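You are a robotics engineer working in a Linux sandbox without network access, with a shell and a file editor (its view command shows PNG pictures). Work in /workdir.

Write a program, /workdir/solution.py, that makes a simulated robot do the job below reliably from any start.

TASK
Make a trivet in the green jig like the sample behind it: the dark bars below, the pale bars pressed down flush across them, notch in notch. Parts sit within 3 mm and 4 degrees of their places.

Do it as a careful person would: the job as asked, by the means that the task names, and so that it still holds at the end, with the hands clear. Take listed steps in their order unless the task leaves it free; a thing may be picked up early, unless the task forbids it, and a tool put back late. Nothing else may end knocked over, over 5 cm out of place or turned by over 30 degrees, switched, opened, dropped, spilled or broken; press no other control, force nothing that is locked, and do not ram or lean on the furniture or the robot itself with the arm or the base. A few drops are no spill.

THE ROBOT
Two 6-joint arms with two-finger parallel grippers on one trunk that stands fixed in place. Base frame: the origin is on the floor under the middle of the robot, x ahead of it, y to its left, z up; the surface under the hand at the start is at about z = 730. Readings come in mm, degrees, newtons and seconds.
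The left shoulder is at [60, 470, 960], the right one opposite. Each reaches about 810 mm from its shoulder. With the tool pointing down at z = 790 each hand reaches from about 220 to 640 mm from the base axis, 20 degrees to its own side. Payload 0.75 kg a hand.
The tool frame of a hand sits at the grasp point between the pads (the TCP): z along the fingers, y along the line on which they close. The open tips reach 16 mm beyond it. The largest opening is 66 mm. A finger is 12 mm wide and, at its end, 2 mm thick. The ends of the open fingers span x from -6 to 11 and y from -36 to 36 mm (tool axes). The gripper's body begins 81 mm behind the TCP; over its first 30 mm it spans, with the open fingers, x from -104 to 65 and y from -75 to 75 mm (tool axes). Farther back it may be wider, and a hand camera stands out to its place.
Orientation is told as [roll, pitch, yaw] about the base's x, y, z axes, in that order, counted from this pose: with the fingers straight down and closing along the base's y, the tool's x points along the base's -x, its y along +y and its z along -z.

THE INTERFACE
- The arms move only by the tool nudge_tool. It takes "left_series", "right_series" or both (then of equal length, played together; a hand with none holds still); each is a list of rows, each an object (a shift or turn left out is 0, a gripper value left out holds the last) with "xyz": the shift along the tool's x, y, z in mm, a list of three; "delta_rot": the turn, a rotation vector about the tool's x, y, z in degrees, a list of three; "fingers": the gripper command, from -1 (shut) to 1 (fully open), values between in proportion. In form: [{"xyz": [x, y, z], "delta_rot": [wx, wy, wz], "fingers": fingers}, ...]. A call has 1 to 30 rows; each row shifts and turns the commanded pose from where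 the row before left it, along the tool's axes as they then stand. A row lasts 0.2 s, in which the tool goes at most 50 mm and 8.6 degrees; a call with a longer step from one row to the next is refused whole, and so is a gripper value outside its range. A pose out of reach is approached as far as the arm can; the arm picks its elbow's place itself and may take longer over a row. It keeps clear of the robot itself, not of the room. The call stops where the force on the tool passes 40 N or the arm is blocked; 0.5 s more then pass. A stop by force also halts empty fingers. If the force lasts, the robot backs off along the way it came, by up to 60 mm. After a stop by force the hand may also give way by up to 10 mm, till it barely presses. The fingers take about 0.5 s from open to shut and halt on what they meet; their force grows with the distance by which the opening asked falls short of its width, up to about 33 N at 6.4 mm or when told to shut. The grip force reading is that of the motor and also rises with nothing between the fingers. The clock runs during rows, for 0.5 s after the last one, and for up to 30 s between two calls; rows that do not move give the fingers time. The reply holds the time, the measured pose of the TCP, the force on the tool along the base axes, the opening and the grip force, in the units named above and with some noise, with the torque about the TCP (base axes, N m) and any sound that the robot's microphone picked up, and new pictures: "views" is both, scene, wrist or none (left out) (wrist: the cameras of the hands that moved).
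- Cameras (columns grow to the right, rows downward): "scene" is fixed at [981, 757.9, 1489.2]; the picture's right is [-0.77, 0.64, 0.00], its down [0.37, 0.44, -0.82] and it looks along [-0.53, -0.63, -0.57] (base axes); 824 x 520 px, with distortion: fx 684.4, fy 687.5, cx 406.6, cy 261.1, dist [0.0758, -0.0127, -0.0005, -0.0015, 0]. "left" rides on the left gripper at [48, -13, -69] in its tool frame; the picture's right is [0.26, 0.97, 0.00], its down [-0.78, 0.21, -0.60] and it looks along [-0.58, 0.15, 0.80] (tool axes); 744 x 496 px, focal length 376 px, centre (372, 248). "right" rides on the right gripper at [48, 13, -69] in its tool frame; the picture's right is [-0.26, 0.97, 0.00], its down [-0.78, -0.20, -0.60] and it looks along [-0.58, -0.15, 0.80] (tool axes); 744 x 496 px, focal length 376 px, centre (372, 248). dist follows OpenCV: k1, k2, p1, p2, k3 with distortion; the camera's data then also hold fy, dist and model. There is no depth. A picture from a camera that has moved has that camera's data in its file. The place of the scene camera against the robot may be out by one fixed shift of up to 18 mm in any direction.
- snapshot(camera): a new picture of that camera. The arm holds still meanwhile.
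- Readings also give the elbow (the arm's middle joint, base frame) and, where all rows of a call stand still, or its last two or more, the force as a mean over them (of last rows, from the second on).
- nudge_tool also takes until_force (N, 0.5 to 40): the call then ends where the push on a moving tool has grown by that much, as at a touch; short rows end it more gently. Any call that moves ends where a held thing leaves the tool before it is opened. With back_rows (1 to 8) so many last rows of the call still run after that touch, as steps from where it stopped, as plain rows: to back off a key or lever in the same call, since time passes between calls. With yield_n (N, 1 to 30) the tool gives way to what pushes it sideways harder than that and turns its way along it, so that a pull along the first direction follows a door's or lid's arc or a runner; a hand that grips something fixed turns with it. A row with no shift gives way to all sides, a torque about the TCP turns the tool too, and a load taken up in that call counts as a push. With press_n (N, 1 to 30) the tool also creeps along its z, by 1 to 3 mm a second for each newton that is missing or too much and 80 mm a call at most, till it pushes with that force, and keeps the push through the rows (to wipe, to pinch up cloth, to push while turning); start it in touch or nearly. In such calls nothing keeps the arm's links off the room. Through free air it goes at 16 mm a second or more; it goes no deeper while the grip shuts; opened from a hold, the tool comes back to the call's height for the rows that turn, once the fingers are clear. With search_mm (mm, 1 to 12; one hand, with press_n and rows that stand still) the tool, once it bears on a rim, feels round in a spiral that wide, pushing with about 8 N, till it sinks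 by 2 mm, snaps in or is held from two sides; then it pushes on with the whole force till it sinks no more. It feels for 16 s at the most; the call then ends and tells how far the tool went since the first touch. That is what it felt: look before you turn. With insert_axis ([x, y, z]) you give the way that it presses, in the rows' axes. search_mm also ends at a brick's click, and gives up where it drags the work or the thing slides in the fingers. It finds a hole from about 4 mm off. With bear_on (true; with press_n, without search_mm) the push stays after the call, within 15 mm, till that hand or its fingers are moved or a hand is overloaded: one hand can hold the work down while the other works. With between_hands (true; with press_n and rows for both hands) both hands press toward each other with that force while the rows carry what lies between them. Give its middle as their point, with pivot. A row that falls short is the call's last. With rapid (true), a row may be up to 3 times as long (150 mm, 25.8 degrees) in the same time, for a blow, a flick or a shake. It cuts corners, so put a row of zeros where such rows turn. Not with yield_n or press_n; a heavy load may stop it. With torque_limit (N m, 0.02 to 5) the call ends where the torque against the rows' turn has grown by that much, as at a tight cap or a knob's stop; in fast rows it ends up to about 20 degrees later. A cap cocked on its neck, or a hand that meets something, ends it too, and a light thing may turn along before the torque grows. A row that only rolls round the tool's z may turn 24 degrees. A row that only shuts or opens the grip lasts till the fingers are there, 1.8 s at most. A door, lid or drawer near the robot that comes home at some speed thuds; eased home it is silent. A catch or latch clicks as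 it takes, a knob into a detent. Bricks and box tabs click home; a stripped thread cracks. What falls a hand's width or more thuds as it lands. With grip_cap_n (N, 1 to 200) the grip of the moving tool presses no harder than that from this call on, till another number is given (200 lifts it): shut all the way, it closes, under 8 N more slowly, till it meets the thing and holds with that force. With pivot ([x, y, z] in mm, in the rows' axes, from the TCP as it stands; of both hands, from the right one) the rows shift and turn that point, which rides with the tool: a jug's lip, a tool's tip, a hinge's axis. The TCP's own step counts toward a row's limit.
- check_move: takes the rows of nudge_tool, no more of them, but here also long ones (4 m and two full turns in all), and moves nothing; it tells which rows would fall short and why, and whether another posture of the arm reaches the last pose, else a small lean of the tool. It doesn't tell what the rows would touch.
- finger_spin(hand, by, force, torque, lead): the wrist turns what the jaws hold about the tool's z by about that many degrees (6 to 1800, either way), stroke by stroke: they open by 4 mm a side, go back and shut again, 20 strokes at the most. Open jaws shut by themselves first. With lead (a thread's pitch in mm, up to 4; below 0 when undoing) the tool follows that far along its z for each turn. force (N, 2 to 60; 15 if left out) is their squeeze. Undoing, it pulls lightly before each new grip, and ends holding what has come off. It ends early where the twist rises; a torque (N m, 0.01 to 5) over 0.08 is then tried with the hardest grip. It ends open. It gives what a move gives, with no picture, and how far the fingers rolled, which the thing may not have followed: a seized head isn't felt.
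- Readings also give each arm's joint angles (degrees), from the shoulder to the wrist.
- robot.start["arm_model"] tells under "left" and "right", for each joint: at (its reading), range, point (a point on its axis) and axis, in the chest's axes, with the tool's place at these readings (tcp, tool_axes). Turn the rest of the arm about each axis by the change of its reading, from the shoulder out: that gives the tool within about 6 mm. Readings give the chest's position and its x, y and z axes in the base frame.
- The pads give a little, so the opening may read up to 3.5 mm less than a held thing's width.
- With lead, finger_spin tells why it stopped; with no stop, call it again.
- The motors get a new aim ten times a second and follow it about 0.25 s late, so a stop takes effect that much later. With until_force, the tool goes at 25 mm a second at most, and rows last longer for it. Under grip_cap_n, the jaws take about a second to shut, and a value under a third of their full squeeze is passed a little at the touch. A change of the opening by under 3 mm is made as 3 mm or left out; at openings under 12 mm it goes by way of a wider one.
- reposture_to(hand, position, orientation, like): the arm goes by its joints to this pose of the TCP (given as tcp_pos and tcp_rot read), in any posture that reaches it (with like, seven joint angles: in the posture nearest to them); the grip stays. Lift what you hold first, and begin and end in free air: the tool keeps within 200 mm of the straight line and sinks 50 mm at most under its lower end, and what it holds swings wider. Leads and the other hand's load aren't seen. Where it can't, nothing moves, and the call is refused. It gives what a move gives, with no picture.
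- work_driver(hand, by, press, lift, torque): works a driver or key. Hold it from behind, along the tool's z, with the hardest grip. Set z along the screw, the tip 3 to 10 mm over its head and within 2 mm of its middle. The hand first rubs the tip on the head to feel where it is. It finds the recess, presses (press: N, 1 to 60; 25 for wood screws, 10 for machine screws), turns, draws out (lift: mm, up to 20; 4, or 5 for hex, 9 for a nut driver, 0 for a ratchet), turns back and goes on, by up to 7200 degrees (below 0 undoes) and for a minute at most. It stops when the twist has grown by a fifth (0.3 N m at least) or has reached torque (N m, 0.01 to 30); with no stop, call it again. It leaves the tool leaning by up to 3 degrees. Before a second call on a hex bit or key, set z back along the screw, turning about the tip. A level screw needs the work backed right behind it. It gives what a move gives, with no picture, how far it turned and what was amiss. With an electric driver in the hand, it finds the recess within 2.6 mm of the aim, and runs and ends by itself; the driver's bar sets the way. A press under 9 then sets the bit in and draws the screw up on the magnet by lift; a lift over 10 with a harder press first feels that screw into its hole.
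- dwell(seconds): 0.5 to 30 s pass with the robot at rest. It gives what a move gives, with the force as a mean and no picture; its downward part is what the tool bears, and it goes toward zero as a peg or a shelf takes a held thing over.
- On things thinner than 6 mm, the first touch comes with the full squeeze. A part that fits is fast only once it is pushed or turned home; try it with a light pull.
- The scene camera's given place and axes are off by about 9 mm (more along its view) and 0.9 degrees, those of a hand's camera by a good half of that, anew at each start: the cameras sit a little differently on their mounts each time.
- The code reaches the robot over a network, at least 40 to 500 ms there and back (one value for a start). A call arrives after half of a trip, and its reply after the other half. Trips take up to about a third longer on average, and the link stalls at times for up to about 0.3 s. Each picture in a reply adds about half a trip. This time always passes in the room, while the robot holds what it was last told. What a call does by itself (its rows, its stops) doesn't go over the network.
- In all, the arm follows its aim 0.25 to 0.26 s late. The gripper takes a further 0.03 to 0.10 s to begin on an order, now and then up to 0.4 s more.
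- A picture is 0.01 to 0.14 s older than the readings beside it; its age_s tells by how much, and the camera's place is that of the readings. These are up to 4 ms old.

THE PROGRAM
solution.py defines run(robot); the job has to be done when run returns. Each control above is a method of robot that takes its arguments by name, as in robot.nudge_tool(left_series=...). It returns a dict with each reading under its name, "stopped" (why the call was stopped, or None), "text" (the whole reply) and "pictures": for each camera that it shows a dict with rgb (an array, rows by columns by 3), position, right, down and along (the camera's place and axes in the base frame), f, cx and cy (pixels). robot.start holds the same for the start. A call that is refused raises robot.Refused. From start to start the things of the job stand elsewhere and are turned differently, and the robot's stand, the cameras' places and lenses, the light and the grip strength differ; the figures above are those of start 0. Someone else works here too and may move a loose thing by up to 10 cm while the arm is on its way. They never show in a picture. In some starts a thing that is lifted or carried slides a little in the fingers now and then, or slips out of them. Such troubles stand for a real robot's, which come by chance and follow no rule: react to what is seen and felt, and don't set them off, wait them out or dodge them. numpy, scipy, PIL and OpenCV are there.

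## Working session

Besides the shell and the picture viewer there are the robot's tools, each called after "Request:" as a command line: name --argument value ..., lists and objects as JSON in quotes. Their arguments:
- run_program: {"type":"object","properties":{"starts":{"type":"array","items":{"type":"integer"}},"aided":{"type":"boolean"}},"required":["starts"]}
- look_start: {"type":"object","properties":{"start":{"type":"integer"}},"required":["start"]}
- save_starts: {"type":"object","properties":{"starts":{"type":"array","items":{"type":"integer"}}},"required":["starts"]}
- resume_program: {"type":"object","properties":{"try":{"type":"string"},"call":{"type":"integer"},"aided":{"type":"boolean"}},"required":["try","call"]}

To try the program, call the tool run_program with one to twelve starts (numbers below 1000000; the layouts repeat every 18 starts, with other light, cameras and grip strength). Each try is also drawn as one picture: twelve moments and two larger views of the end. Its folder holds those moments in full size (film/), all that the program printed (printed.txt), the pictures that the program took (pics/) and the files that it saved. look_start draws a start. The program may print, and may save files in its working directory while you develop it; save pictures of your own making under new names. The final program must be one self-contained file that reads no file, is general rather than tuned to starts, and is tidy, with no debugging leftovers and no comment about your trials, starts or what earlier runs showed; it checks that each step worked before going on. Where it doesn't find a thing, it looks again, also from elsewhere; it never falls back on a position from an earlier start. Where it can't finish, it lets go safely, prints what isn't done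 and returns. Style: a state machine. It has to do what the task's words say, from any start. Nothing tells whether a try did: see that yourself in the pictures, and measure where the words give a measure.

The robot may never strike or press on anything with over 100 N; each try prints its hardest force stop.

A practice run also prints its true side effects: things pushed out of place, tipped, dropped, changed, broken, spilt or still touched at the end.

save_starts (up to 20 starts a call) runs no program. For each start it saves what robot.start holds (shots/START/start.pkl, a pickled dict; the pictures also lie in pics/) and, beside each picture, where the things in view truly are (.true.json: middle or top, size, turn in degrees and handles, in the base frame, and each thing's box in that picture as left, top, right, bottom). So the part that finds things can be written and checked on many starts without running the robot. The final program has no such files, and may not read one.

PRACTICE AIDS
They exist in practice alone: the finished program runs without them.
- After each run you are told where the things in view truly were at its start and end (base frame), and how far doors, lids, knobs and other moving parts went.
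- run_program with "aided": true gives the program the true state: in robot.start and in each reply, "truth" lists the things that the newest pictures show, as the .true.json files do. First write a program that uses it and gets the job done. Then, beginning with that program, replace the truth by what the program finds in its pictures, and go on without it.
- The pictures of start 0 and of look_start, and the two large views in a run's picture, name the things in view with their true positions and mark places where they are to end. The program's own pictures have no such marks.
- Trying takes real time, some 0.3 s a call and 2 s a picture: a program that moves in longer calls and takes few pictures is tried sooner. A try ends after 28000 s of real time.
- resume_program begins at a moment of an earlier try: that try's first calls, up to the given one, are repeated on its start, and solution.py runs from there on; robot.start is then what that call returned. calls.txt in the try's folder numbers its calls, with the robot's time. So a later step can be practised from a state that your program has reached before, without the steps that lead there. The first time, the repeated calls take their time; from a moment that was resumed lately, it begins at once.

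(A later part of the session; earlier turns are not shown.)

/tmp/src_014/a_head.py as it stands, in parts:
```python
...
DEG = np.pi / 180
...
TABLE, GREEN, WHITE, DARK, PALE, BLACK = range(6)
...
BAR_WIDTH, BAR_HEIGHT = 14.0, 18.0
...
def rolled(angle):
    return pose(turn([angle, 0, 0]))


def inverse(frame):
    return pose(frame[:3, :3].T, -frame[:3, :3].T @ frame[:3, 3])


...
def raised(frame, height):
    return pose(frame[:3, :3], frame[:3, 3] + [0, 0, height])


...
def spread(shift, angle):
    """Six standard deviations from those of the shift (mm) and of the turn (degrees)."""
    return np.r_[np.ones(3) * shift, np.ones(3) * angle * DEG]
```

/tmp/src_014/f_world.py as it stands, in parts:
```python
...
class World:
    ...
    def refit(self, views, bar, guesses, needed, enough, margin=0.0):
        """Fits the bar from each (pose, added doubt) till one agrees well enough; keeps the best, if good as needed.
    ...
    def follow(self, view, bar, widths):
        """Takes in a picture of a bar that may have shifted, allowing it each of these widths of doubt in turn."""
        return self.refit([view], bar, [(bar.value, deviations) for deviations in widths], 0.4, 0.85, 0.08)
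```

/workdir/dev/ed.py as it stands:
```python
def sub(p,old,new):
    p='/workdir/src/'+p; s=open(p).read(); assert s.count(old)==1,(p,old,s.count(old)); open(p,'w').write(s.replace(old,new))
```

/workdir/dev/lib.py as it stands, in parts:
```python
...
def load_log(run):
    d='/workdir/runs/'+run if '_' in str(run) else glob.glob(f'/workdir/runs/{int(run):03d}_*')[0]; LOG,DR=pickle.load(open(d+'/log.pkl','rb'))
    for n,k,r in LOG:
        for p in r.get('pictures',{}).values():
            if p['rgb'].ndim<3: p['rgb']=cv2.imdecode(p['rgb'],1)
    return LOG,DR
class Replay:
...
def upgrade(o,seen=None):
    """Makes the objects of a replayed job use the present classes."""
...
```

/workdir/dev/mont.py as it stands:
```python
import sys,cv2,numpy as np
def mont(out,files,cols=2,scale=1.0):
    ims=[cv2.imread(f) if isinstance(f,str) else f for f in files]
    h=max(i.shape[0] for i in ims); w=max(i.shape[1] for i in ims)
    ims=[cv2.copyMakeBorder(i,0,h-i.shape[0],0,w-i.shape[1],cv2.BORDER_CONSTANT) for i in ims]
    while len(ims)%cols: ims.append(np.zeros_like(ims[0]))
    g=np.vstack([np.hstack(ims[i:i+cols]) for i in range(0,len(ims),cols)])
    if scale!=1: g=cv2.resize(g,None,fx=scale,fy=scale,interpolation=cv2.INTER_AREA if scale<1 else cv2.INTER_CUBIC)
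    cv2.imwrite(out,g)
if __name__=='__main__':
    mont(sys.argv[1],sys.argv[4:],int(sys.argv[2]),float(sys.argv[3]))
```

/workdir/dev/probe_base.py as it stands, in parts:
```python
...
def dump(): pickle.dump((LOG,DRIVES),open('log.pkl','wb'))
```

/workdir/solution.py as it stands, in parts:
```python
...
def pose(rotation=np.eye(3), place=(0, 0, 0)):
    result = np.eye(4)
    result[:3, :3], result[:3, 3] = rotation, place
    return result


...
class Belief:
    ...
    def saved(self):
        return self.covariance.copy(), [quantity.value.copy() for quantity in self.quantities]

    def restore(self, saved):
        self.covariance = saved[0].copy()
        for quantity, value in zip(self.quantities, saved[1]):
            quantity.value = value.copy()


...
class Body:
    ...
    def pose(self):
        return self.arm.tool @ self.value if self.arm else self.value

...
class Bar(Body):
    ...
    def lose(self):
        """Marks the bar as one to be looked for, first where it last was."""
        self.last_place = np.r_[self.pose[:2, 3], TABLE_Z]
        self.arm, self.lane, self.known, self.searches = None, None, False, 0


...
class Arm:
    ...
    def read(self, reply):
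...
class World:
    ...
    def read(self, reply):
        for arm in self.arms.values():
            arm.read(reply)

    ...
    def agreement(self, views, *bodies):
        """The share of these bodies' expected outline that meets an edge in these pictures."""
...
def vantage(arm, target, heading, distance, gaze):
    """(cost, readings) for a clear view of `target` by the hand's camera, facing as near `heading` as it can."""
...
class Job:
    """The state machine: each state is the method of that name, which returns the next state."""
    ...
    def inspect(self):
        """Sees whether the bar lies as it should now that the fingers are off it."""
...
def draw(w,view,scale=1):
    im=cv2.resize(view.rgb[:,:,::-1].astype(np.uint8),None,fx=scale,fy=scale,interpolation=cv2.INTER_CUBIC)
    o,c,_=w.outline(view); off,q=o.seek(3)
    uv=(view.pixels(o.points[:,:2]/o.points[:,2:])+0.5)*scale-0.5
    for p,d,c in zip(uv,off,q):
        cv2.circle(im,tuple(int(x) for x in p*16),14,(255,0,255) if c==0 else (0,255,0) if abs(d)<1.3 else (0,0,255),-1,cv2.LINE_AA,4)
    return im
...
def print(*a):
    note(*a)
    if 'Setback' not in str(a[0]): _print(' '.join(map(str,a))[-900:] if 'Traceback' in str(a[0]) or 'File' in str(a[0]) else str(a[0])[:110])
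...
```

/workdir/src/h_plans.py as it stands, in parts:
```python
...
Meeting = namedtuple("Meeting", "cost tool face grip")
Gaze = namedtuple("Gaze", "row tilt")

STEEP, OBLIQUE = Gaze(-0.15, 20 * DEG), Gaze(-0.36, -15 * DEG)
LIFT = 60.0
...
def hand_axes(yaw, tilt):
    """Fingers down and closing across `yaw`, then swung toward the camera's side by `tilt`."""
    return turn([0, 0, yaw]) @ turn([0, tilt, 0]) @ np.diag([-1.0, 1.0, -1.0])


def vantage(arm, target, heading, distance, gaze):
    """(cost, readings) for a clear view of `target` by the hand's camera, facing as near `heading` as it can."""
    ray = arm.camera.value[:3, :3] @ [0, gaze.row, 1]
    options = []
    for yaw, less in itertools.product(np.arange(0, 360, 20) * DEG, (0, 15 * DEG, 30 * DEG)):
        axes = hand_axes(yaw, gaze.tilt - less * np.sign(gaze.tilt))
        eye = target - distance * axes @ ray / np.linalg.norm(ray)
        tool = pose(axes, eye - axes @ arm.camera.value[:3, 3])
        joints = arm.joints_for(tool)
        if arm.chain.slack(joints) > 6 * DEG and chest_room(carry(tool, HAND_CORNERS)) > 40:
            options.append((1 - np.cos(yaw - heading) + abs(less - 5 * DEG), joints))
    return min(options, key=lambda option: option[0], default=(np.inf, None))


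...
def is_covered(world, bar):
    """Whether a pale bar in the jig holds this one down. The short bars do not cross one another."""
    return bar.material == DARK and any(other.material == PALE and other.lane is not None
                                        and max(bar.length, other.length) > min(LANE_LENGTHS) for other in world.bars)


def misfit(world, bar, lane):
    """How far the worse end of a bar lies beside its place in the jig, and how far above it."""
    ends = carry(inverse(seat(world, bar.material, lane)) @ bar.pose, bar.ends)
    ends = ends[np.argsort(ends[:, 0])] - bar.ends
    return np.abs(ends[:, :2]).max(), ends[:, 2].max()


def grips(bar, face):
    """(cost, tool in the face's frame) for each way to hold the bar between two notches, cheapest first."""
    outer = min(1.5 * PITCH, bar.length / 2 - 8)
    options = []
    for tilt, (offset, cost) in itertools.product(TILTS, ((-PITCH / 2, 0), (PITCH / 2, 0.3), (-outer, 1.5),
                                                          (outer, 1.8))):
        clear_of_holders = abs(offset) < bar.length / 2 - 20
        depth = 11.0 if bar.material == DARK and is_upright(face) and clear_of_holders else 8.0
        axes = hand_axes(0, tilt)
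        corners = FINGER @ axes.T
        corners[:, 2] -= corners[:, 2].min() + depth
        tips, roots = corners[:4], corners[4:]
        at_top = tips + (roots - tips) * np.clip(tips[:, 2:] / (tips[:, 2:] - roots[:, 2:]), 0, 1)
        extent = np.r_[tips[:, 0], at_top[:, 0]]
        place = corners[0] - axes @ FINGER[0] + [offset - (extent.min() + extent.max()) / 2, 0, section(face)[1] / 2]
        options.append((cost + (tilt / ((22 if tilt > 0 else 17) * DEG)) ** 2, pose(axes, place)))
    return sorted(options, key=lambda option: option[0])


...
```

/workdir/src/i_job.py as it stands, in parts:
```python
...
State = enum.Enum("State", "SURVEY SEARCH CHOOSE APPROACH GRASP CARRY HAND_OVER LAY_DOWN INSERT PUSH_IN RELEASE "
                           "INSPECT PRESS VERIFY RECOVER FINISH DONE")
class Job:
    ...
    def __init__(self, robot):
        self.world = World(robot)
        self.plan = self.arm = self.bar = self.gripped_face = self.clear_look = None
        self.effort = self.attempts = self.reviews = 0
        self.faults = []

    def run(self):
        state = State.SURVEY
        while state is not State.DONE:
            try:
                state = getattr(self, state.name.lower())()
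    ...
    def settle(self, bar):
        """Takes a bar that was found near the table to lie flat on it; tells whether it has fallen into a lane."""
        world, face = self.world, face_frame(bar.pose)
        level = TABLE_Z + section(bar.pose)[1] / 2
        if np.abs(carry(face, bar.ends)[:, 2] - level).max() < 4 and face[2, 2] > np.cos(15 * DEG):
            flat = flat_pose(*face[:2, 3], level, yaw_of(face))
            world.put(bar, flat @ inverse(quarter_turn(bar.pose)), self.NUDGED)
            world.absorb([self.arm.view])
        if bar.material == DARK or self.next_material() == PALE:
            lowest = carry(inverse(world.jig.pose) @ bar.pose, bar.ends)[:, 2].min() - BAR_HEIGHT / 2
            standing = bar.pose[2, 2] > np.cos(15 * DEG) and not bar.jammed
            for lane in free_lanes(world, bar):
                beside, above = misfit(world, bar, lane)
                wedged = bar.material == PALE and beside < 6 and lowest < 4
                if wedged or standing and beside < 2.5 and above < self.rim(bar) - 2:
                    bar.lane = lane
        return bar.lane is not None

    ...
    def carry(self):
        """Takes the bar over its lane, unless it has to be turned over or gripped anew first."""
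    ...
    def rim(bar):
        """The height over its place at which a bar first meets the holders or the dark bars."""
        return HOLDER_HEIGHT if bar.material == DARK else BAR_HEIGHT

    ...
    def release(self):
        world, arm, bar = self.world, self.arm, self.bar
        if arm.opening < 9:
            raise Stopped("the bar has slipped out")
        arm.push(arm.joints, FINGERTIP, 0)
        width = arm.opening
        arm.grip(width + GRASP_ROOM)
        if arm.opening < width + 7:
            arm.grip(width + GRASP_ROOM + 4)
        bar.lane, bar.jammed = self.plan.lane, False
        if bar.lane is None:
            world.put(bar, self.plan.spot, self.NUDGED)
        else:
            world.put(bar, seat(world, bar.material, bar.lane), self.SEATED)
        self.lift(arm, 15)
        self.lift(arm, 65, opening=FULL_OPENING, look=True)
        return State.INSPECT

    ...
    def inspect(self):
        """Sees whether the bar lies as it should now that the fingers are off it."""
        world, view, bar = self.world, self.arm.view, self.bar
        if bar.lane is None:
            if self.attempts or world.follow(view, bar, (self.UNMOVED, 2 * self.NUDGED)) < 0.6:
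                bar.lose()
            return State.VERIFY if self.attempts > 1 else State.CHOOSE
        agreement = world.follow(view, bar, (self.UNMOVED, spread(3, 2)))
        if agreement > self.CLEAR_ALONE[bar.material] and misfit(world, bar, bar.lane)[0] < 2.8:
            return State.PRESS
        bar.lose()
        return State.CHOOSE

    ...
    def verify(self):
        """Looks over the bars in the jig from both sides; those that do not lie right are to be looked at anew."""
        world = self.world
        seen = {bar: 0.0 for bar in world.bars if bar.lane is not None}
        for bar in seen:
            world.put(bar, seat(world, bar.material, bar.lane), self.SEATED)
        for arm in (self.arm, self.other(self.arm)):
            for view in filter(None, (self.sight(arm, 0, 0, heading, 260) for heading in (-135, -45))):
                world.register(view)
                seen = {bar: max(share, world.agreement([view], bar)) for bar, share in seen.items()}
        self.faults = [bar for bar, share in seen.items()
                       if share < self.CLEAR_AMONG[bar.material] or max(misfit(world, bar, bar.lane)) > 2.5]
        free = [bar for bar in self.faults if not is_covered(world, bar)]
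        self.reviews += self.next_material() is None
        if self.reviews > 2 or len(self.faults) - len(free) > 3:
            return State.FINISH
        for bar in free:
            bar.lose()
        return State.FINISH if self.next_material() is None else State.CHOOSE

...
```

View /workdir/pics/m125.png

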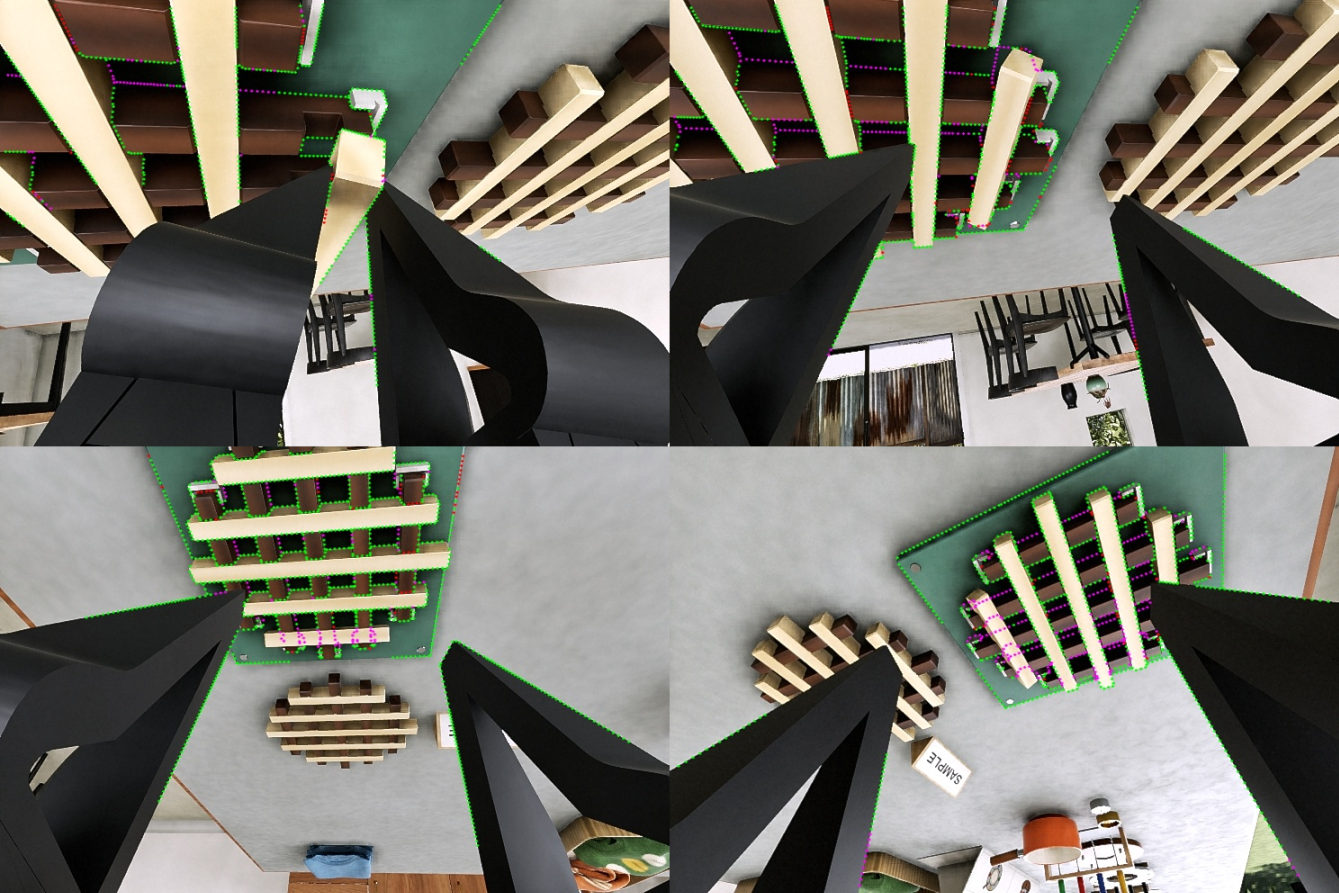

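```bash
cd /workdir; cat dev/snap.py dev/q5.py dev/py dev/ed.py dev/dbg.py; cat dev/mis.py dev/drop.py
```

```text
"""Snapshots of (world, bar, widths) before each follow() of a replayed run, for trying new code on."""
from lib import *
import types, multiprocessing as mp, os
def work(a):
    run,upto=a
    LOG,_=load_log(run); src=open(f'/workdir/runs/{run}/solution.py').read().split('def draw(w,view')[0]
    m=types.ModuleType('old'); sys.modules['old']=m; exec(src,m.__dict__); m.print=lambda *a:None
    out=[]; R=Replay(LOG); f=m.World.follow
    def g(self,view,bar,widths):
        if R.i>upto: raise Halt
        out.append(dict(i=R.i,cam=view.camera,bar=self.bars.index(bar),widths=widths,saved=self.belief.saved(),arms={s:(a.joints,a.opening) for s,a in self.arms.items()},
            bars=[(b.known,b.arm and b.arm.side,b.lane) for b in self.bars],sample=self.sample.known))
        r=f(self,view,bar,widths); out[-1].update(r=r,after=bar.value.copy(),after_pose=bar.pose.copy()); return r
    m.World.follow=g
    try: m.Job(R).run()
    except Halt: pass
    pickle.dump(out,open(f'/tmp/sn_{run}.pkl','wb')); return run,len(out)
def cases(run):
    LOG,_=load_log(run); w=World(Fake(LOG[0][2])); w.jig.known=True; done=0
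    for s in pickle.load(open(f'/tmp/sn_{run}.pkl','rb')):
        for n,k,r in LOG[done+1:s['i']]:
            for c in r.get('pictures',{}):
                if len(w.tints[c])<5: w.view(c,r)
        done=s['i']; w.belief.restore(s['saved']); w.sample.known=s['sample']
        for side,(j,o) in s['arms'].items(): w.arms[side].joints,w.arms[side].opening=j,o
        for b,(k,a,l) in zip(w.bars,s['bars']): b.known,b.arm,b.lane=k,a and w.arms[a],l
        i=max(i for i in range(s['i']+1) if s['cam'] in LOG[i][2].get('pictures',{}))
        yield s,w,w.view(s['cam'],LOG[i][2]),w.bars[s['bar']]
if __name__=='__main__':
    with mp.Pool(2) as p:
        for r in p.imap_unordered(work,[(a.split(':')[0],int(a.split(':')[1])) for a in sys.argv[1:]]): print(r,flush=True)
from lib import *
from snap import cases
import multiprocessing as mp
def work(run):
    out=[]
    for s,w,v,b in cases(run):
        if b.material!=PALE: continue
        before=b.value.copy(); r=w.follow(v,b,s['widths'])
        out.append((run,s['i'],'held' if b.arm else 'lane' if b.lane is not None else 'table',s['r'],r,twist_between(before,s['after']),twist_between(before,b.value)))
    return out
if __name__=='__main__':
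    with mp.Pool(2) as p: R=sum(p.map(work,sys.argv[1:]),[])
    for k in ('held','lane','table'):
        X=[x for x in R if x[2]==k]; print(k,len(X),'old %.3f new %.3f'%(np.mean([x[3] for x in X]),np.mean([x[4] for x in X])),'rms old',np.sqrt(np.mean([(x[5]/spread(1,1))**2 for x in X],0)),'new',np.sqrt(np.mean([(x[6]/spread(1,1))**2 for x in X],0)))
    for x in R:
        if abs(x[3]-x[4])>0.08 or np.abs((x[5]-x[6])/spread(1,1)).max()>0.8: print(*x[:3],'%.2f -> %.2f'%x[3:5],x[5]/spread(1,1),x[6]/spread(1,1))
#!/bin/bash
cd /workdir; OMP_NUM_THREADS=1 OPENBLAS_NUM_THREADS=1 PYTHONPATH=/workdir/dev:$PYTHONPATH exec python3 "$@"
def sub(p,old,new):
    p='/workdir/src/'+p; s=open(p).read(); assert s.count(old)==1,(p,old,s.count(old)); open(p,'w').write(s.replace(old,new))
def draw(w,view,scale=1):
    im=cv2.resize(view.rgb[:,:,::-1].astype(np.uint8),None,fx=scale,fy=scale,interpolation=cv2.INTER_CUBIC)
    o,c,_=w.outline(view); off,q=o.seek(3)
    uv=(view.pixels(o.points[:,:2]/o.points[:,2:])+0.5)*scale-0.5
    for p,d,c in zip(uv,off,q):
        cv2.circle(im,tuple(int(x) for x in p*16),14,(255,0,255) if c==0 else (0,255,0) if abs(d)<1.3 else (0,0,255),-1,cv2.LINE_AA,4)
    return im
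def nm(o): return getattr(o,'name',None) and o.name[0]+o.name[5:8] or getattr(o,'side','jig')
def sup(w,view): return ' '.join(f'{nm(o)}:{a}/{b}' for o,(a,b) in sorted(support(w,view).items(),key=lambda t:nm(t[0])))
TRACE=[]
def colstats(w,v):
    things,own=w.things(v.camera)
    g=np.stack(np.meshgrid(np.arange(-1,1,2/v.focal),np.arange(-.66,.66,2/v.focal)),-1)
    m,d,i=cast_rays(g.reshape(-1,2),things); m=m.reshape(g.shape[:2]); col=v.colours(g); sh=v.shows(g)
    near=cv2.dilate(np.isin(m,(DARK,PALE)).astype(np.uint8),np.ones((9,9)))>0
    line=''
    for k,n in ((TABLE,'T'),(PALE,'P'),(DARK,'D'),(GREEN,'G'),(WHITE,'W'),(BLACK,'B')):
        mk=(cv2.erode((m==k).astype(np.uint8),np.ones((3,3)))>0)&sh
        if k==TABLE: mk&=near
        c=col[mk]; o=np.argsort(c[:,1]); c=c[o]
        if len(c)>30: line+=' '+n+'|'.join(','.join(map(str,np.median(c[int(len(c)*a):int(len(c)*b)],0).astype(int))) for a,b in ((0,.15),(.4,.6),(.85,1)))+' %.2f'%likeness(c)[:,k].mean()
    return line

def support(w, view, owners=None):
    outline, carriers, _ = w.outline(view, owners)
    offset, quality = outline.seek(3)
    met = (quality > 0) & (np.abs(offset) < 1.3)
    return {owner: (int(met[carriers == owner].sum()), int((carriers == owner).sum())) for owner in set(carriers)}
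# ---- dev: deliberately bad placements, to practise the checks
_insert=Job.insert; SPOILT=set(); RNG2=[None]
def _insert_badly(self):
    if RNG2[0] is None: RNG2[0]=np.random.default_rng(int(LOG[0][2]['left_tcp_pos'][1]*10)+int(LOG[0][2]['right_tcp_pos'][0]*1000)+50000)
    rng=RNG2[0]; arm,bar=self.arm,self.bar
    if bar not in SPOILT:
        SPOILT.add(bar)
        if rng.random()<0.35 and self.fit_to_insert():
            S=seat(self.world,bar.material,self.plan.lane); mid=bar.value[:3,3]; rim=self.rim(bar); sg=rng.choice([-1,1])
            kind=rng.integers(2)
            d=([4.5,0,0,0,0,0] if kind else [0,2,0,0,0,1.3*DEG]) if bar.material==DARK else ([0,3,0,0,0,0] if kind else [0,1.8,0,0,0,1.5*DEG])
            d=np.array(d)*sg; T=S@pose(turn(d[3:]),d[:3])@inverse(S); goal=T@self.place_goal()
            note('TEST MISPLACE',d)
            arm.hover(goal,mid,rim+15,look=True); self.watch_load(); goal=T@self.place_goal()
            self.descend(goal,mid,[rim+9,rim+3.5],1.0)
            arm.creep(mid,carry(raised(goal,rim-4),mid),learn=False)
            if bar.material==PALE: arm.creep(mid,carry(raised(goal,7),mid),learn=False)
            return State.RELEASE
    return _insert(self)
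Job.insert=_insert_badly
# ---- dev: deliberate drops, to practise the recovery
_carry=Job.carry; DROPPED=set(); RNG=[None]
def _carry_drop(self):
    if RNG[0] is None: RNG[0]=np.random.default_rng(int(LOG[0][2]['left_tcp_pos'][0]*10)+int(LOG[0][2]['right_tcp_pos'][0]*1000))
    rng=RNG[0]; arm=self.arm
    if self.bar not in DROPPED and self.plan.lane is not None:
        DROPPED.add(self.bar)
        if rng.random()<0.45 and self.fit_to_insert():
            share=rng.choice([0,rng.random(),rng.random(),1]); roll=rng.choice([0,0,0,20,-20,45,-45])
            q=arm.joints+share*(arm.reading_for(raised(self.place_goal(),LIFT))-arm.joints); T=arm.tool_at(q)
            bp=T@self.bar.value; T2=raised(bp@rolled(roll*DEG)@inverse(self.bar.value),20*(abs(roll)>30))
            if arm.chain.slack(arm.joints_for(T2))<2*DEG: T2=T; roll=0
            note('TEST DROP share %.2f roll %d'%(share,roll))
            arm.move(T2); arm.grip(60); arm.grip(0)
            raise Stopped('test drop')
    return _carry(self)
Job.carry=_carry_drop
```

```bash
cd /workdir; cp -r src /tmp/src_017; cat > /tmp/e1.py <<'EOF'
from ed import sub
sub('h_plans.py','''Gaze = namedtuple("Gaze", "row tilt")

STEEP, OBLIQUE = Gaze(-0.15, 20 * DEG), Gaze(-0.36, -15 * DEG)''','''Gaze = namedtuple("Gaze", "row tilts")

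STEEP, OBLIQUE = Gaze(-0.15, (20, 5, -10)), Gaze(-0.36, (-15, 0, 15, -30))''')
sub('h_plans.py','''    for yaw, less in itertools.product(np.arange(0, 360, 20) * DEG, (0, 15 * DEG, 30 * DEG)):
        axes = hand_axes(yaw, gaze.tilt - less * np.sign(gaze.tilt))''','''    for yaw, (rank, tilt) in itertools.product(np.arange(0, 360, 20) * DEG, enumerate(gaze.tilts)):
        axes = hand_axes(yaw, tilt * DEG)''')
sub('h_plans.py','''1 - np.cos(yaw - heading) + abs(less - 5 * DEG), joints''','''1 - np.cos(yaw - heading) + 0.088 * rank ** 2, joints''')
sub('h_plans.py','''def grips(bar, face):''','''def is_wedged(world, bar, lane):
    """Whether a pale bar sticks so deep in this lane that it is to be pressed on, since the others might lift too."""
    lowest = carry(inverse(world.jig.pose) @ bar.pose, bar.ends)[:, 2].min() - BAR_HEIGHT / 2
    return bar.material == PALE and misfit(world, bar, lane)[0] < 6 and lowest < (4 if bar.jammed else 7)


def grips(bar, face):''')
sub('i_job.py','''            lowest = carry(inverse(world.jig.pose) @ bar.pose, bar.ends)[:, 2].min() - BAR_HEIGHT / 2
            standing''','''            standing''')
sub('i_job.py','''                wedged = bar.material == PALE and beside < 6 and lowest < 4
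                if wedged or standing and beside < 2.5 and above < self.rim(bar) - 2:''','''                if is_wedged(world, bar, lane) or standing and beside < 2.5 and above < self.rim(bar) - 2:''')
sub('i_job.py','''self.gripped_face = self.clear_look = None
''','''self.gripped_face = self.clear_look = self.last_held = None
''')
sub('i_job.py','''        bar.lane, bar.jammed = self.plan.lane, False
''','''        bar.lane, bar.jammed, self.last_held = self.plan.lane, False, bar.pose
''')
sub('i_job.py','''        agreement = world.follow(view, bar, (self.UNMOVED, spread(3, 2)))
        if agreement > self.CLEAR_ALONE[bar.material] and misfit(world, bar, bar.lane)[0] < 2.8:
            return State.PRESS''','''        guesses = (bar.value, self.UNMOVED), (bar.value, spread(3, 2)), (self.last_held, spread(2, 4))
        seen = world.refit([view], bar, guesses, self.CLEAR_ALONE[bar.material], 0.85, 0.08)
        if seen and (misfit(world, bar, bar.lane)[0] < 2.8 or is_wedged(world, bar, bar.lane)):
            return State.PRESS''')
sub('i_job.py','''        self.faults = [bar for bar, share in seen.items()
                       if share < self.CLEAR_AMONG[bar.material] or max(misfit(world, bar, bar.lane)) > 2.5]
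''','''        self.faults = []
        for bar, share in seen.items():
            beside, above = misfit(world, bar, bar.lane)
            if share < self.CLEAR_AMONG[bar.material] or beside > 2.5 or above > 2.5 + 2 * is_covered(world, bar):
                self.faults.append(bar)
''')
EOF
dev/py /tmp/e1.py; cat dev/lib.py
```

```text
import glob,pickle,json,sys,time
sys.path.insert(0,'/workdir/dev')
for _f in sorted(glob.glob('/workdir/src/[a-z]_*.py')): exec(compile(open(_f).read(),_f,'exec'),globals())
exec(open('/workdir/dev/dbg.py').read(),globals())
from mont import mont
np.set_printoptions(suppress=True,linewidth=200,precision=2)
JIGS=[(420,-90),(470,-90),(520,60),(470,-40),(420,-140),(470,-140),(470,-40),(470,-40),(420,10),(470,-90),(420,10),(520,-40),(520,-40),(420,10),(470,-40),(470,-40),(520,-40),(520,10)]
class Fake:
    def __init__(s,start): s.start=start
def load_start(s): return pickle.load(open(f'/workdir/shots/{s}/start.pkl','rb'))
def truth_bars(s):
    t=json.load(open(f'/workdir/shots/{s}/pics/000_scene.true.json'))['things']
    return [th for th in t if 'bar' in th['name']]
ORDER=[2,1,3,0,4,7,6,8,5,9]
def put_truth(w,s,sig=2):
    for i,th in zip(ORDER,truth_bars(s)):
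        T=flat_pose(*th['centre'],th['yaw']*DEG)
        w.put(w.bars[i],T,np.array([sig,sig,0,0,0,sig*DEG]))
def load_log(run):
    d='/workdir/runs/'+run if '_' in str(run) else glob.glob(f'/workdir/runs/{int(run):03d}_*')[0]; LOG,DR=pickle.load(open(d+'/log.pkl','rb'))
    for n,k,r in LOG:
        for p in r.get('pictures',{}).values():
            if p['rgb'].ndim<3: p['rgb']=cv2.imdecode(p['rgb'],1)
    return LOG,DR
class Replay:
    class Refused(Exception): pass
    def __init__(s,LOG): s.LOG=LOG; s.i=0; s.start=LOG[0][2]
    def __getattr__(s,n):
        def f(**k):
            s.i+=1; assert s.LOG[s.i][0]==n,(s.i,n,s.LOG[s.i][0]); return s.LOG[s.i][2]
        return f

class Halt(Exception): pass
def replay(run,upto):
    """Runs the solution saved with that run up to (not including) call `upto`; returns its job and namespace."""
    LOG,_=load_log(run); src=open(f'/workdir/runs/{run}/solution.py').read().split('def draw(w,view')[0]
    import types; m=types.ModuleType('old'); sys.modules['old']=m; exec(src,m.__dict__)
    class R(Replay):
        def __getattr__(s,n):
            f=Replay.__getattr__(s,n)
            def g(**k):
                if s.i+1>=upto: raise Halt
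                return f(**k)
            return g
    j=m.Job(R(LOG))
    try: j.run()
    except Halt: pass
    return j,m,LOG
def upgrade(o,seen=None):
    """Makes the objects of a replayed job use the present classes."""
    seen=set() if seen is None else seen
    if id(o) in seen: return
    seen.add(id(o))
    if type(o).__module__=='old' and hasattr(o,'__dict__') and not isinstance(o,tuple):
        if type(o).__name__ in globals(): o.__class__=globals()[type(o).__name__]
        for v in list(o.__dict__.values()): upgrade(v,seen)
    elif isinstance(o,dict):
        for v in o.values(): upgrade(v,seen)
    elif isinstance(o,(list,tuple)):
        for v in o: upgrade(v,seen)
```

```bash
cd /workdir; cat > dev/r1.py <<'EOF'
from lib import *
import types
run='017_start125'
LOG,_=load_log(run); src=open(f'/workdir/runs/{run}/solution.py').read().split('def draw(w,view')[0]
m=types.ModuleType('old'); sys.modules['old']=m; exec(src,m.__dict__)
R=Replay(LOG); j=m.Job(R)
rel=m.Job.release
def r2(self):
    self.last_held=self.bar.pose; return rel(self)
m.Job.release=r2
ins=m.Job.inspect
def i2(self):
    if R.i>395: raise Halt
    return ins(self)
m.Job.inspect=i2
try: j.run()
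except Halt: pass
upgrade(j); w=j.world; b=j.bar
print(R.i, j.last_held[:3,3], Rotation.from_matrix(j.last_held[:3,:3]).as_euler('xyz',degrees=True))
sv=w.belief.saved(); lane=b.lane
print(j.inspect(), b.pose[:3,3], Rotation.from_matrix(b.pose[:3,:3]).as_euler('xyz',degrees=True), w.agreement([j.arm.view],b), misfit(w,b,lane))
cv2.imwrite('/workdir/pics/r1.png',draw(w,j.arm.view))
for p in ((600,5,760),(630,0,740),(660,0,740),(690,-100,740)):
    print(p,[ (a.side,[round(vantage(a,np.array(p,float),h*DEG,280,OBLIQUE)[0],2) for h in (0,90,180,270)]) for a in w.arms.values()])
# the examination from the pictures that the search took
w.belief.restore(sv); b.lose()
views=[]
EOF
dev/py dev/r1.py
```

```text
Setback in INSERT: the bar has moved in the fingers
Setback in RELEASE: stopped in row 4 (left hand): the force on the tool passed its limit at 40 N (the readings are from after the stop); the commanded pose is now the measured one
402 [595.5    8.59 752.61] [ 18.08   2.57 -91.71]
State.CHOOSE [595.67   5.59 751.  ] [ 0.   -0.   89.27] 0.0 (np.float64(1.3500311979441904e-13), np.float64(5.1476766222689035e-22))
(600, 5, 760) [('left', [np.float64(0.79), np.float64(1.79), np.float64(1.97), np.float64(0.81)]), ('right', [np.float64(0.79), np.float64(0.81), np.float64(1.97), np.float64(1.79)])]
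(630, 0, 740) [('left', [np.float64(0.85), np.float64(2.13), np.float64(2.29), np.float64(0.93)]), ('right', [np.float64(0.85), np.float64(0.81), np.float64(1.97), np.float64(2.13)])]
(660, 0, 740) [('left', [np.float64(0.85), np.float64(2.13), np.float64(2.29), np.float64(0.93)]), ('right', [np.float64(0.85), np.float64(0.93), np.float64(2.29), np.float64(2.13)])]
(690, -100, 740) [('left', [inf, inf, inf, inf]), ('right', [np.float64(0.79), np.float64(0.93), np.float64(2.29), np.float64(1.79)])]
```

```bash
cd /workdir; python3 - <<'EOF'
s=open('dev/r1.py').read().split('sv=w.belief.saved()')[0]
s+='''
pickle.dump((w.belief.saved(),),open('/tmp/r1.pkl','wb'))
sv=w.belief.saved(); lane=b.lane; v=j.arm.view; home=b.value.copy(); ims=[]
eul=lambda T: Rotation.from_matrix(T[:3,:3]).as_euler('xyz',degrees=True)
for name,g,d in (('held',j.last_held,spread(2,4)),('held up',raised(j.last_held,3),spread(2,4)),('held wide',j.last_held,spread(3,8)),
                 *[('roll %d'%r,raised(home,5)@rolled(r*DEG),spread(2,3)) for r in (-40,-30,-20,-10,10,20,30,40)]):
    w.belief.restore(sv); r=w.refit([v],b,[(g,d)],0.1,0.85,0.08); print(name,'%.2f'%r,b.pose[:3,3],eul(b.pose),np.round(misfit(w,b,lane),1))
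    if name in('held','roll -30','roll -20','roll 20'): ims.append(draw(w,v,3)[100:850,900:1450])
cv2.imwrite('/workdir/pics/r1.png',np.hstack(ims))
'''
open('dev/r1.py','w').write(s)
EOF
dev/py dev/r1.py
```

```text
Setback in INSERT: the bar has moved in the fingers
Setback in RELEASE: stopped in row 4 (left hand): the force on the tool passed its limit at 40 N (the readings are from after the stop); the commanded pose is now the measured one
402 [595.5    8.59 752.61] [ 18.08   2.57 -91.71]
held 0.65 [595.28   8.16 758.2 ] [ 16.2    2.09 -89.86] [2.6 9.5]
held up 0.67 [595.02   8.74 758.94] [ 16.46   2.39 -89.75] [ 3.2 10.5]
held wide 0.67 [595.18   8.38 758.49] [ 16.07   2.2  -89.82] [2.8 9.9]
roll -40 0.97 [598.06   4.88 755.37] [-32.02  -0.13  89.66] [2.8 4.5]
roll -30 0.97 [597.68   5.69 756.29] [-30.81  -0.6   89.82] [2.6 5.9]
roll -20 0.71 [595.75   7.97 758.55] [-21.51  -2.    90.16] [2.4 9.7]
roll -10 0.61 [596.2    6.09 756.13] [-12.41  -0.93  89.38] [0.6 6.1]
roll 10 0.34 [595.45   5.16 753.88] [ 9.27 -0.86 89.86] [0.9 3.8]
roll 20 0.39 [595.37   6.51 753.04] [19.67  0.31 89.32] [0.9 2.4]
roll 30 0.42 [594.01   6.88 755.21] [27.98  0.71 89.2 ] [1.8 5. ]
roll 40 0.32 [595.01   5.94 754.49] [40.87  1.41 88.89] [1.1 5. ]
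```

View /workdir/pics/r1.png

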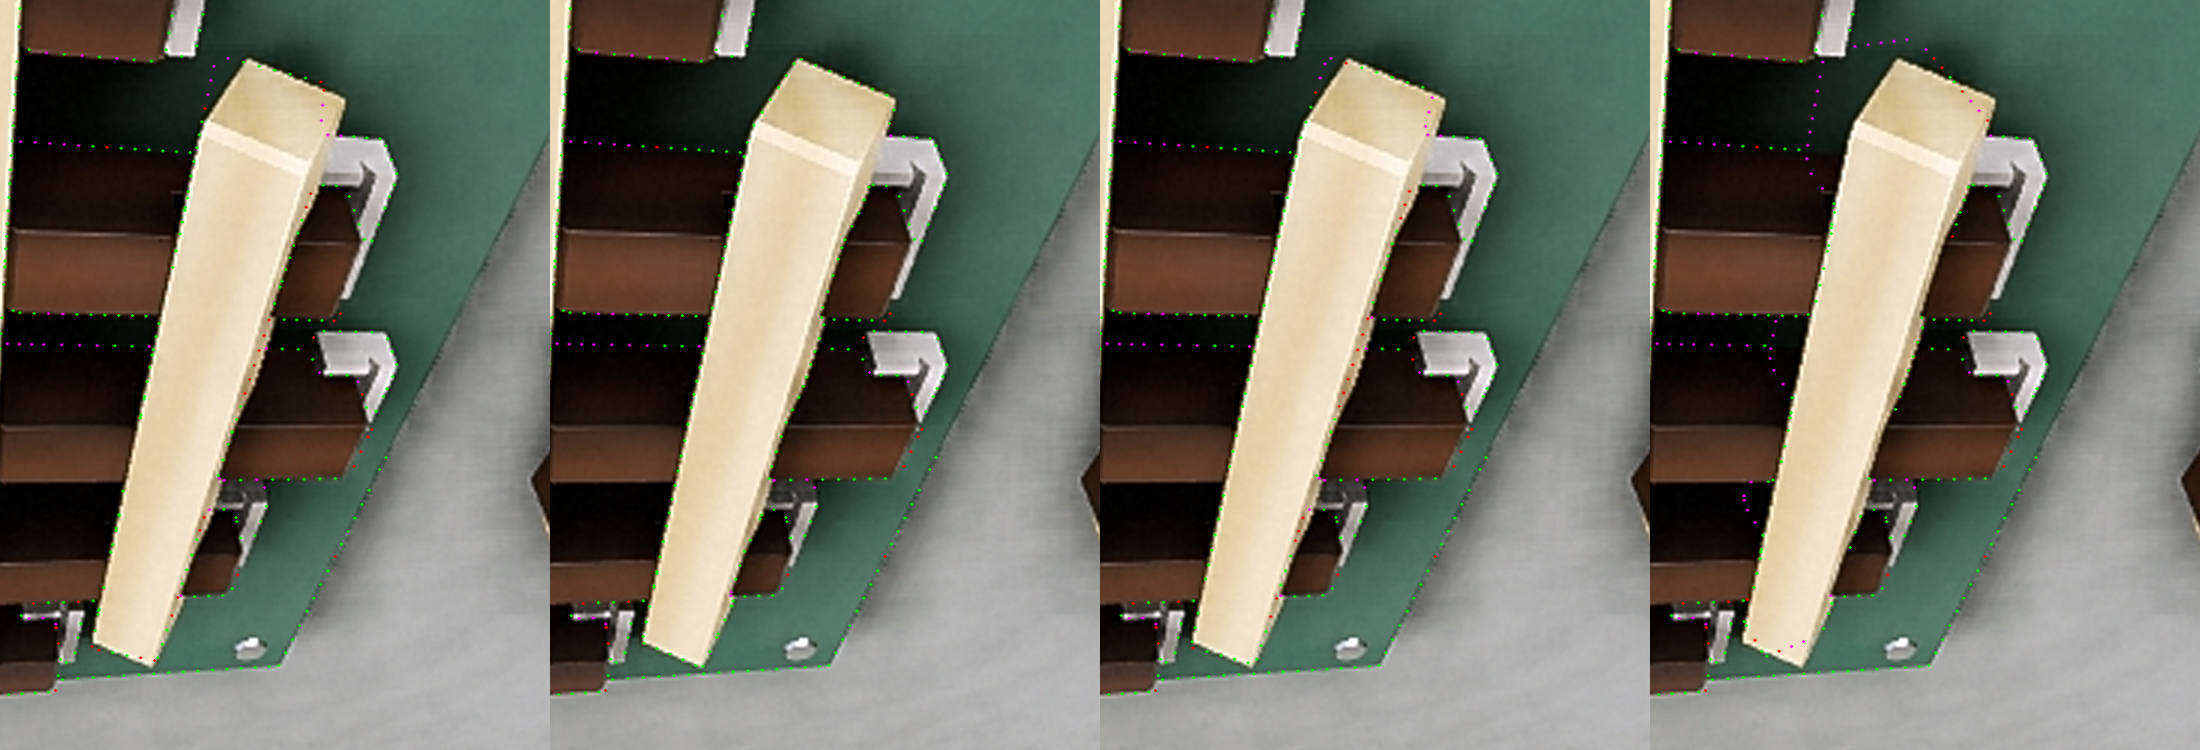

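```bash
cd /workdir; for f in runs/01[3-7]_*/trace.txt; do grep -E "^#.*lean -?([4-9]|1[0-9])$" $f | sed "s|^|$(echo $f | cut -d/ -f2) |" | cut -c1-170; done
```

```text
013_start101 #335 t=615 right pale 124 mm bar [ 400.1 -292.9  739. ] -> 4 cost 11.0 tilt 32 off 49 roll 0 lean 8
013_start102 #431 t=782 right pale 124 mm bar [408.7 120.4 739. ] -> 4 cost 13.1 tilt 24 off 50 roll -15 lean 8
014_start107 #361 t=643 left pale 124 mm bar [ 320.6 -183.1  739. ] -> 4 cost 13.5 tilt 32 off 49 roll 0 lean -12
014_start107 #378 t=679 left pale 124 mm bar [431.5 168.3 739. ] -> 4 cost 13.3 tilt 32 off 49 roll 0 lean -12
014_start107 #394 t=704 left pale 124 mm bar [430.8 166.5 739. ] -> 4 cost 13.3 tilt 32 off 49 roll 0 lean -12
014_start107 #412 t=731 left pale 124 mm bar [431.2 166.9 739. ] -> 4 cost 13.3 tilt 32 off 49 roll 0 lean -12
014_start107 #428 t=755 left pale 124 mm bar [430.1 168.9 739. ] -> 4 cost 13.4 tilt 32 off 49 roll 0 lean -12
014_start107 #444 t=780 left pale 124 mm bar [429.4 169.4 739. ] -> 4 cost 13.4 tilt 32 off 49 roll 0 lean -12
014_start107 #460 t=805 left pale 124 mm bar [432. 165. 739.] -> 4 cost 13.4 tilt 32 off 49 roll 0 lean -12
014_start107 #476 t=830 left pale 124 mm bar [431.3 168.3 739. ] -> 4 cost 13.4 tilt 32 off 49 roll 0 lean -12
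014_start107 #492 t=855 left pale 124 mm bar [431.6 170.7 739. ] -> 4 cost 13.5 tilt 32 off 49 roll 0 lean -12
014_start107 #508 t=880 left pale 124 mm bar [433.7 169.8 739. ] -> 4 cost 13.4 tilt 32 off 49 roll 0 lean -12
014_start107 #532 t=944 left pale 124 mm bar [431.3 168.9 739. ] -> 4 cost 13.4 tilt 32 off 49 roll 0 lean -12
014_start107 #548 t=973 left pale 124 mm bar [430.7 168.3 739. ] -> 4 cost 13.4 tilt 32 off 49 roll 0 lean -12
014_start107 #564 t=998 left pale 124 mm bar [431.7 166.4 739. ] -> 4 cost 13.4 tilt 32 off 49 roll 0 lean -12
014_start107 #581 t=1024 left pale 124 mm bar [431.5 167.9 739. ] -> 4 cost 13.5 tilt 32 off 49 roll 0 lean -12
014_start107 #597 t=1048 left pale 124 mm bar [429.1 169.4 739. ] -> 4 cost 13.4 tilt 32 off 49 roll 0 lean -12
014_start107 #613 t=1073 left pale 124 mm bar [430.  169.2 739. ] -> 4 cost 13.5 tilt 32 off 49 roll 0 lean -12
014_start107 #629 t=1097 left pale 124 mm bar [431.4 167.4 739. ] -> 4 cost 13.5 tilt 32 off 49 roll 0 lean -12
014_start107 #646 t=1124 left pale 124 mm bar [432.1 167.6 739. ] -> 4 cost 13.5 tilt 32 off 49 roll 0 lean -12
014_start107 #662 t=1149 left pale 124 mm bar [431.4 168.3 739. ] -> 4 cost 13.5 tilt 32 off 49 roll 0 lean -12
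014_start107 #678 t=1173 left pale 124 mm bar [431.5 167.5 739. ] -> 4 cost 13.4 tilt 32 off 49 roll 0 lean -12
014_start119 #332 t=583 right pale 124 mm bar [ 401.  -290.5  739. ] -> 4 cost 11.0 tilt 32 off 49 roll 0 lean 8
014_start119 #356 t=648 right pale 124 mm bar [ 455.5 -322.6  739. ] -> 4 cost 11.0 tilt 32 off 49 roll 0 lean 8
014_start119 #373 t=679 right pale 124 mm bar [ 455.4 -321.4  739. ] -> 4 cost 11.0 tilt 32 off 49 roll 0 lean 8
014_start119 #390 t=710 right pale 124 mm bar [ 433.9 -300.3  739. ] -> 4 cost 11.0 tilt 32 off 49 roll 0 lean 8
014_start119 #407 t=741 right pale 124 mm bar [ 455.2 -323.4  739. ] -> 4 cost 11.0 tilt 32 off 49 roll 0 lean 8
014_start120 #358 t=616 right pale 124 mm bar [ 437.7 -287.2  739. ] -> 4 cost 10.8 tilt 24 off 50 roll 0 lean 8
017_start125 #351 t=634 left pale 124 mm bar [ 319.8 -182.7  739. ] -> 4 cost 14.2 tilt 24 off 50 roll 0 lean -16
017_start125 #374 t=693 left pale 124 mm bar [431.9 167.9 739. ] -> 4 cost 14.6 tilt -24 off -51 roll 0 lean 16
```

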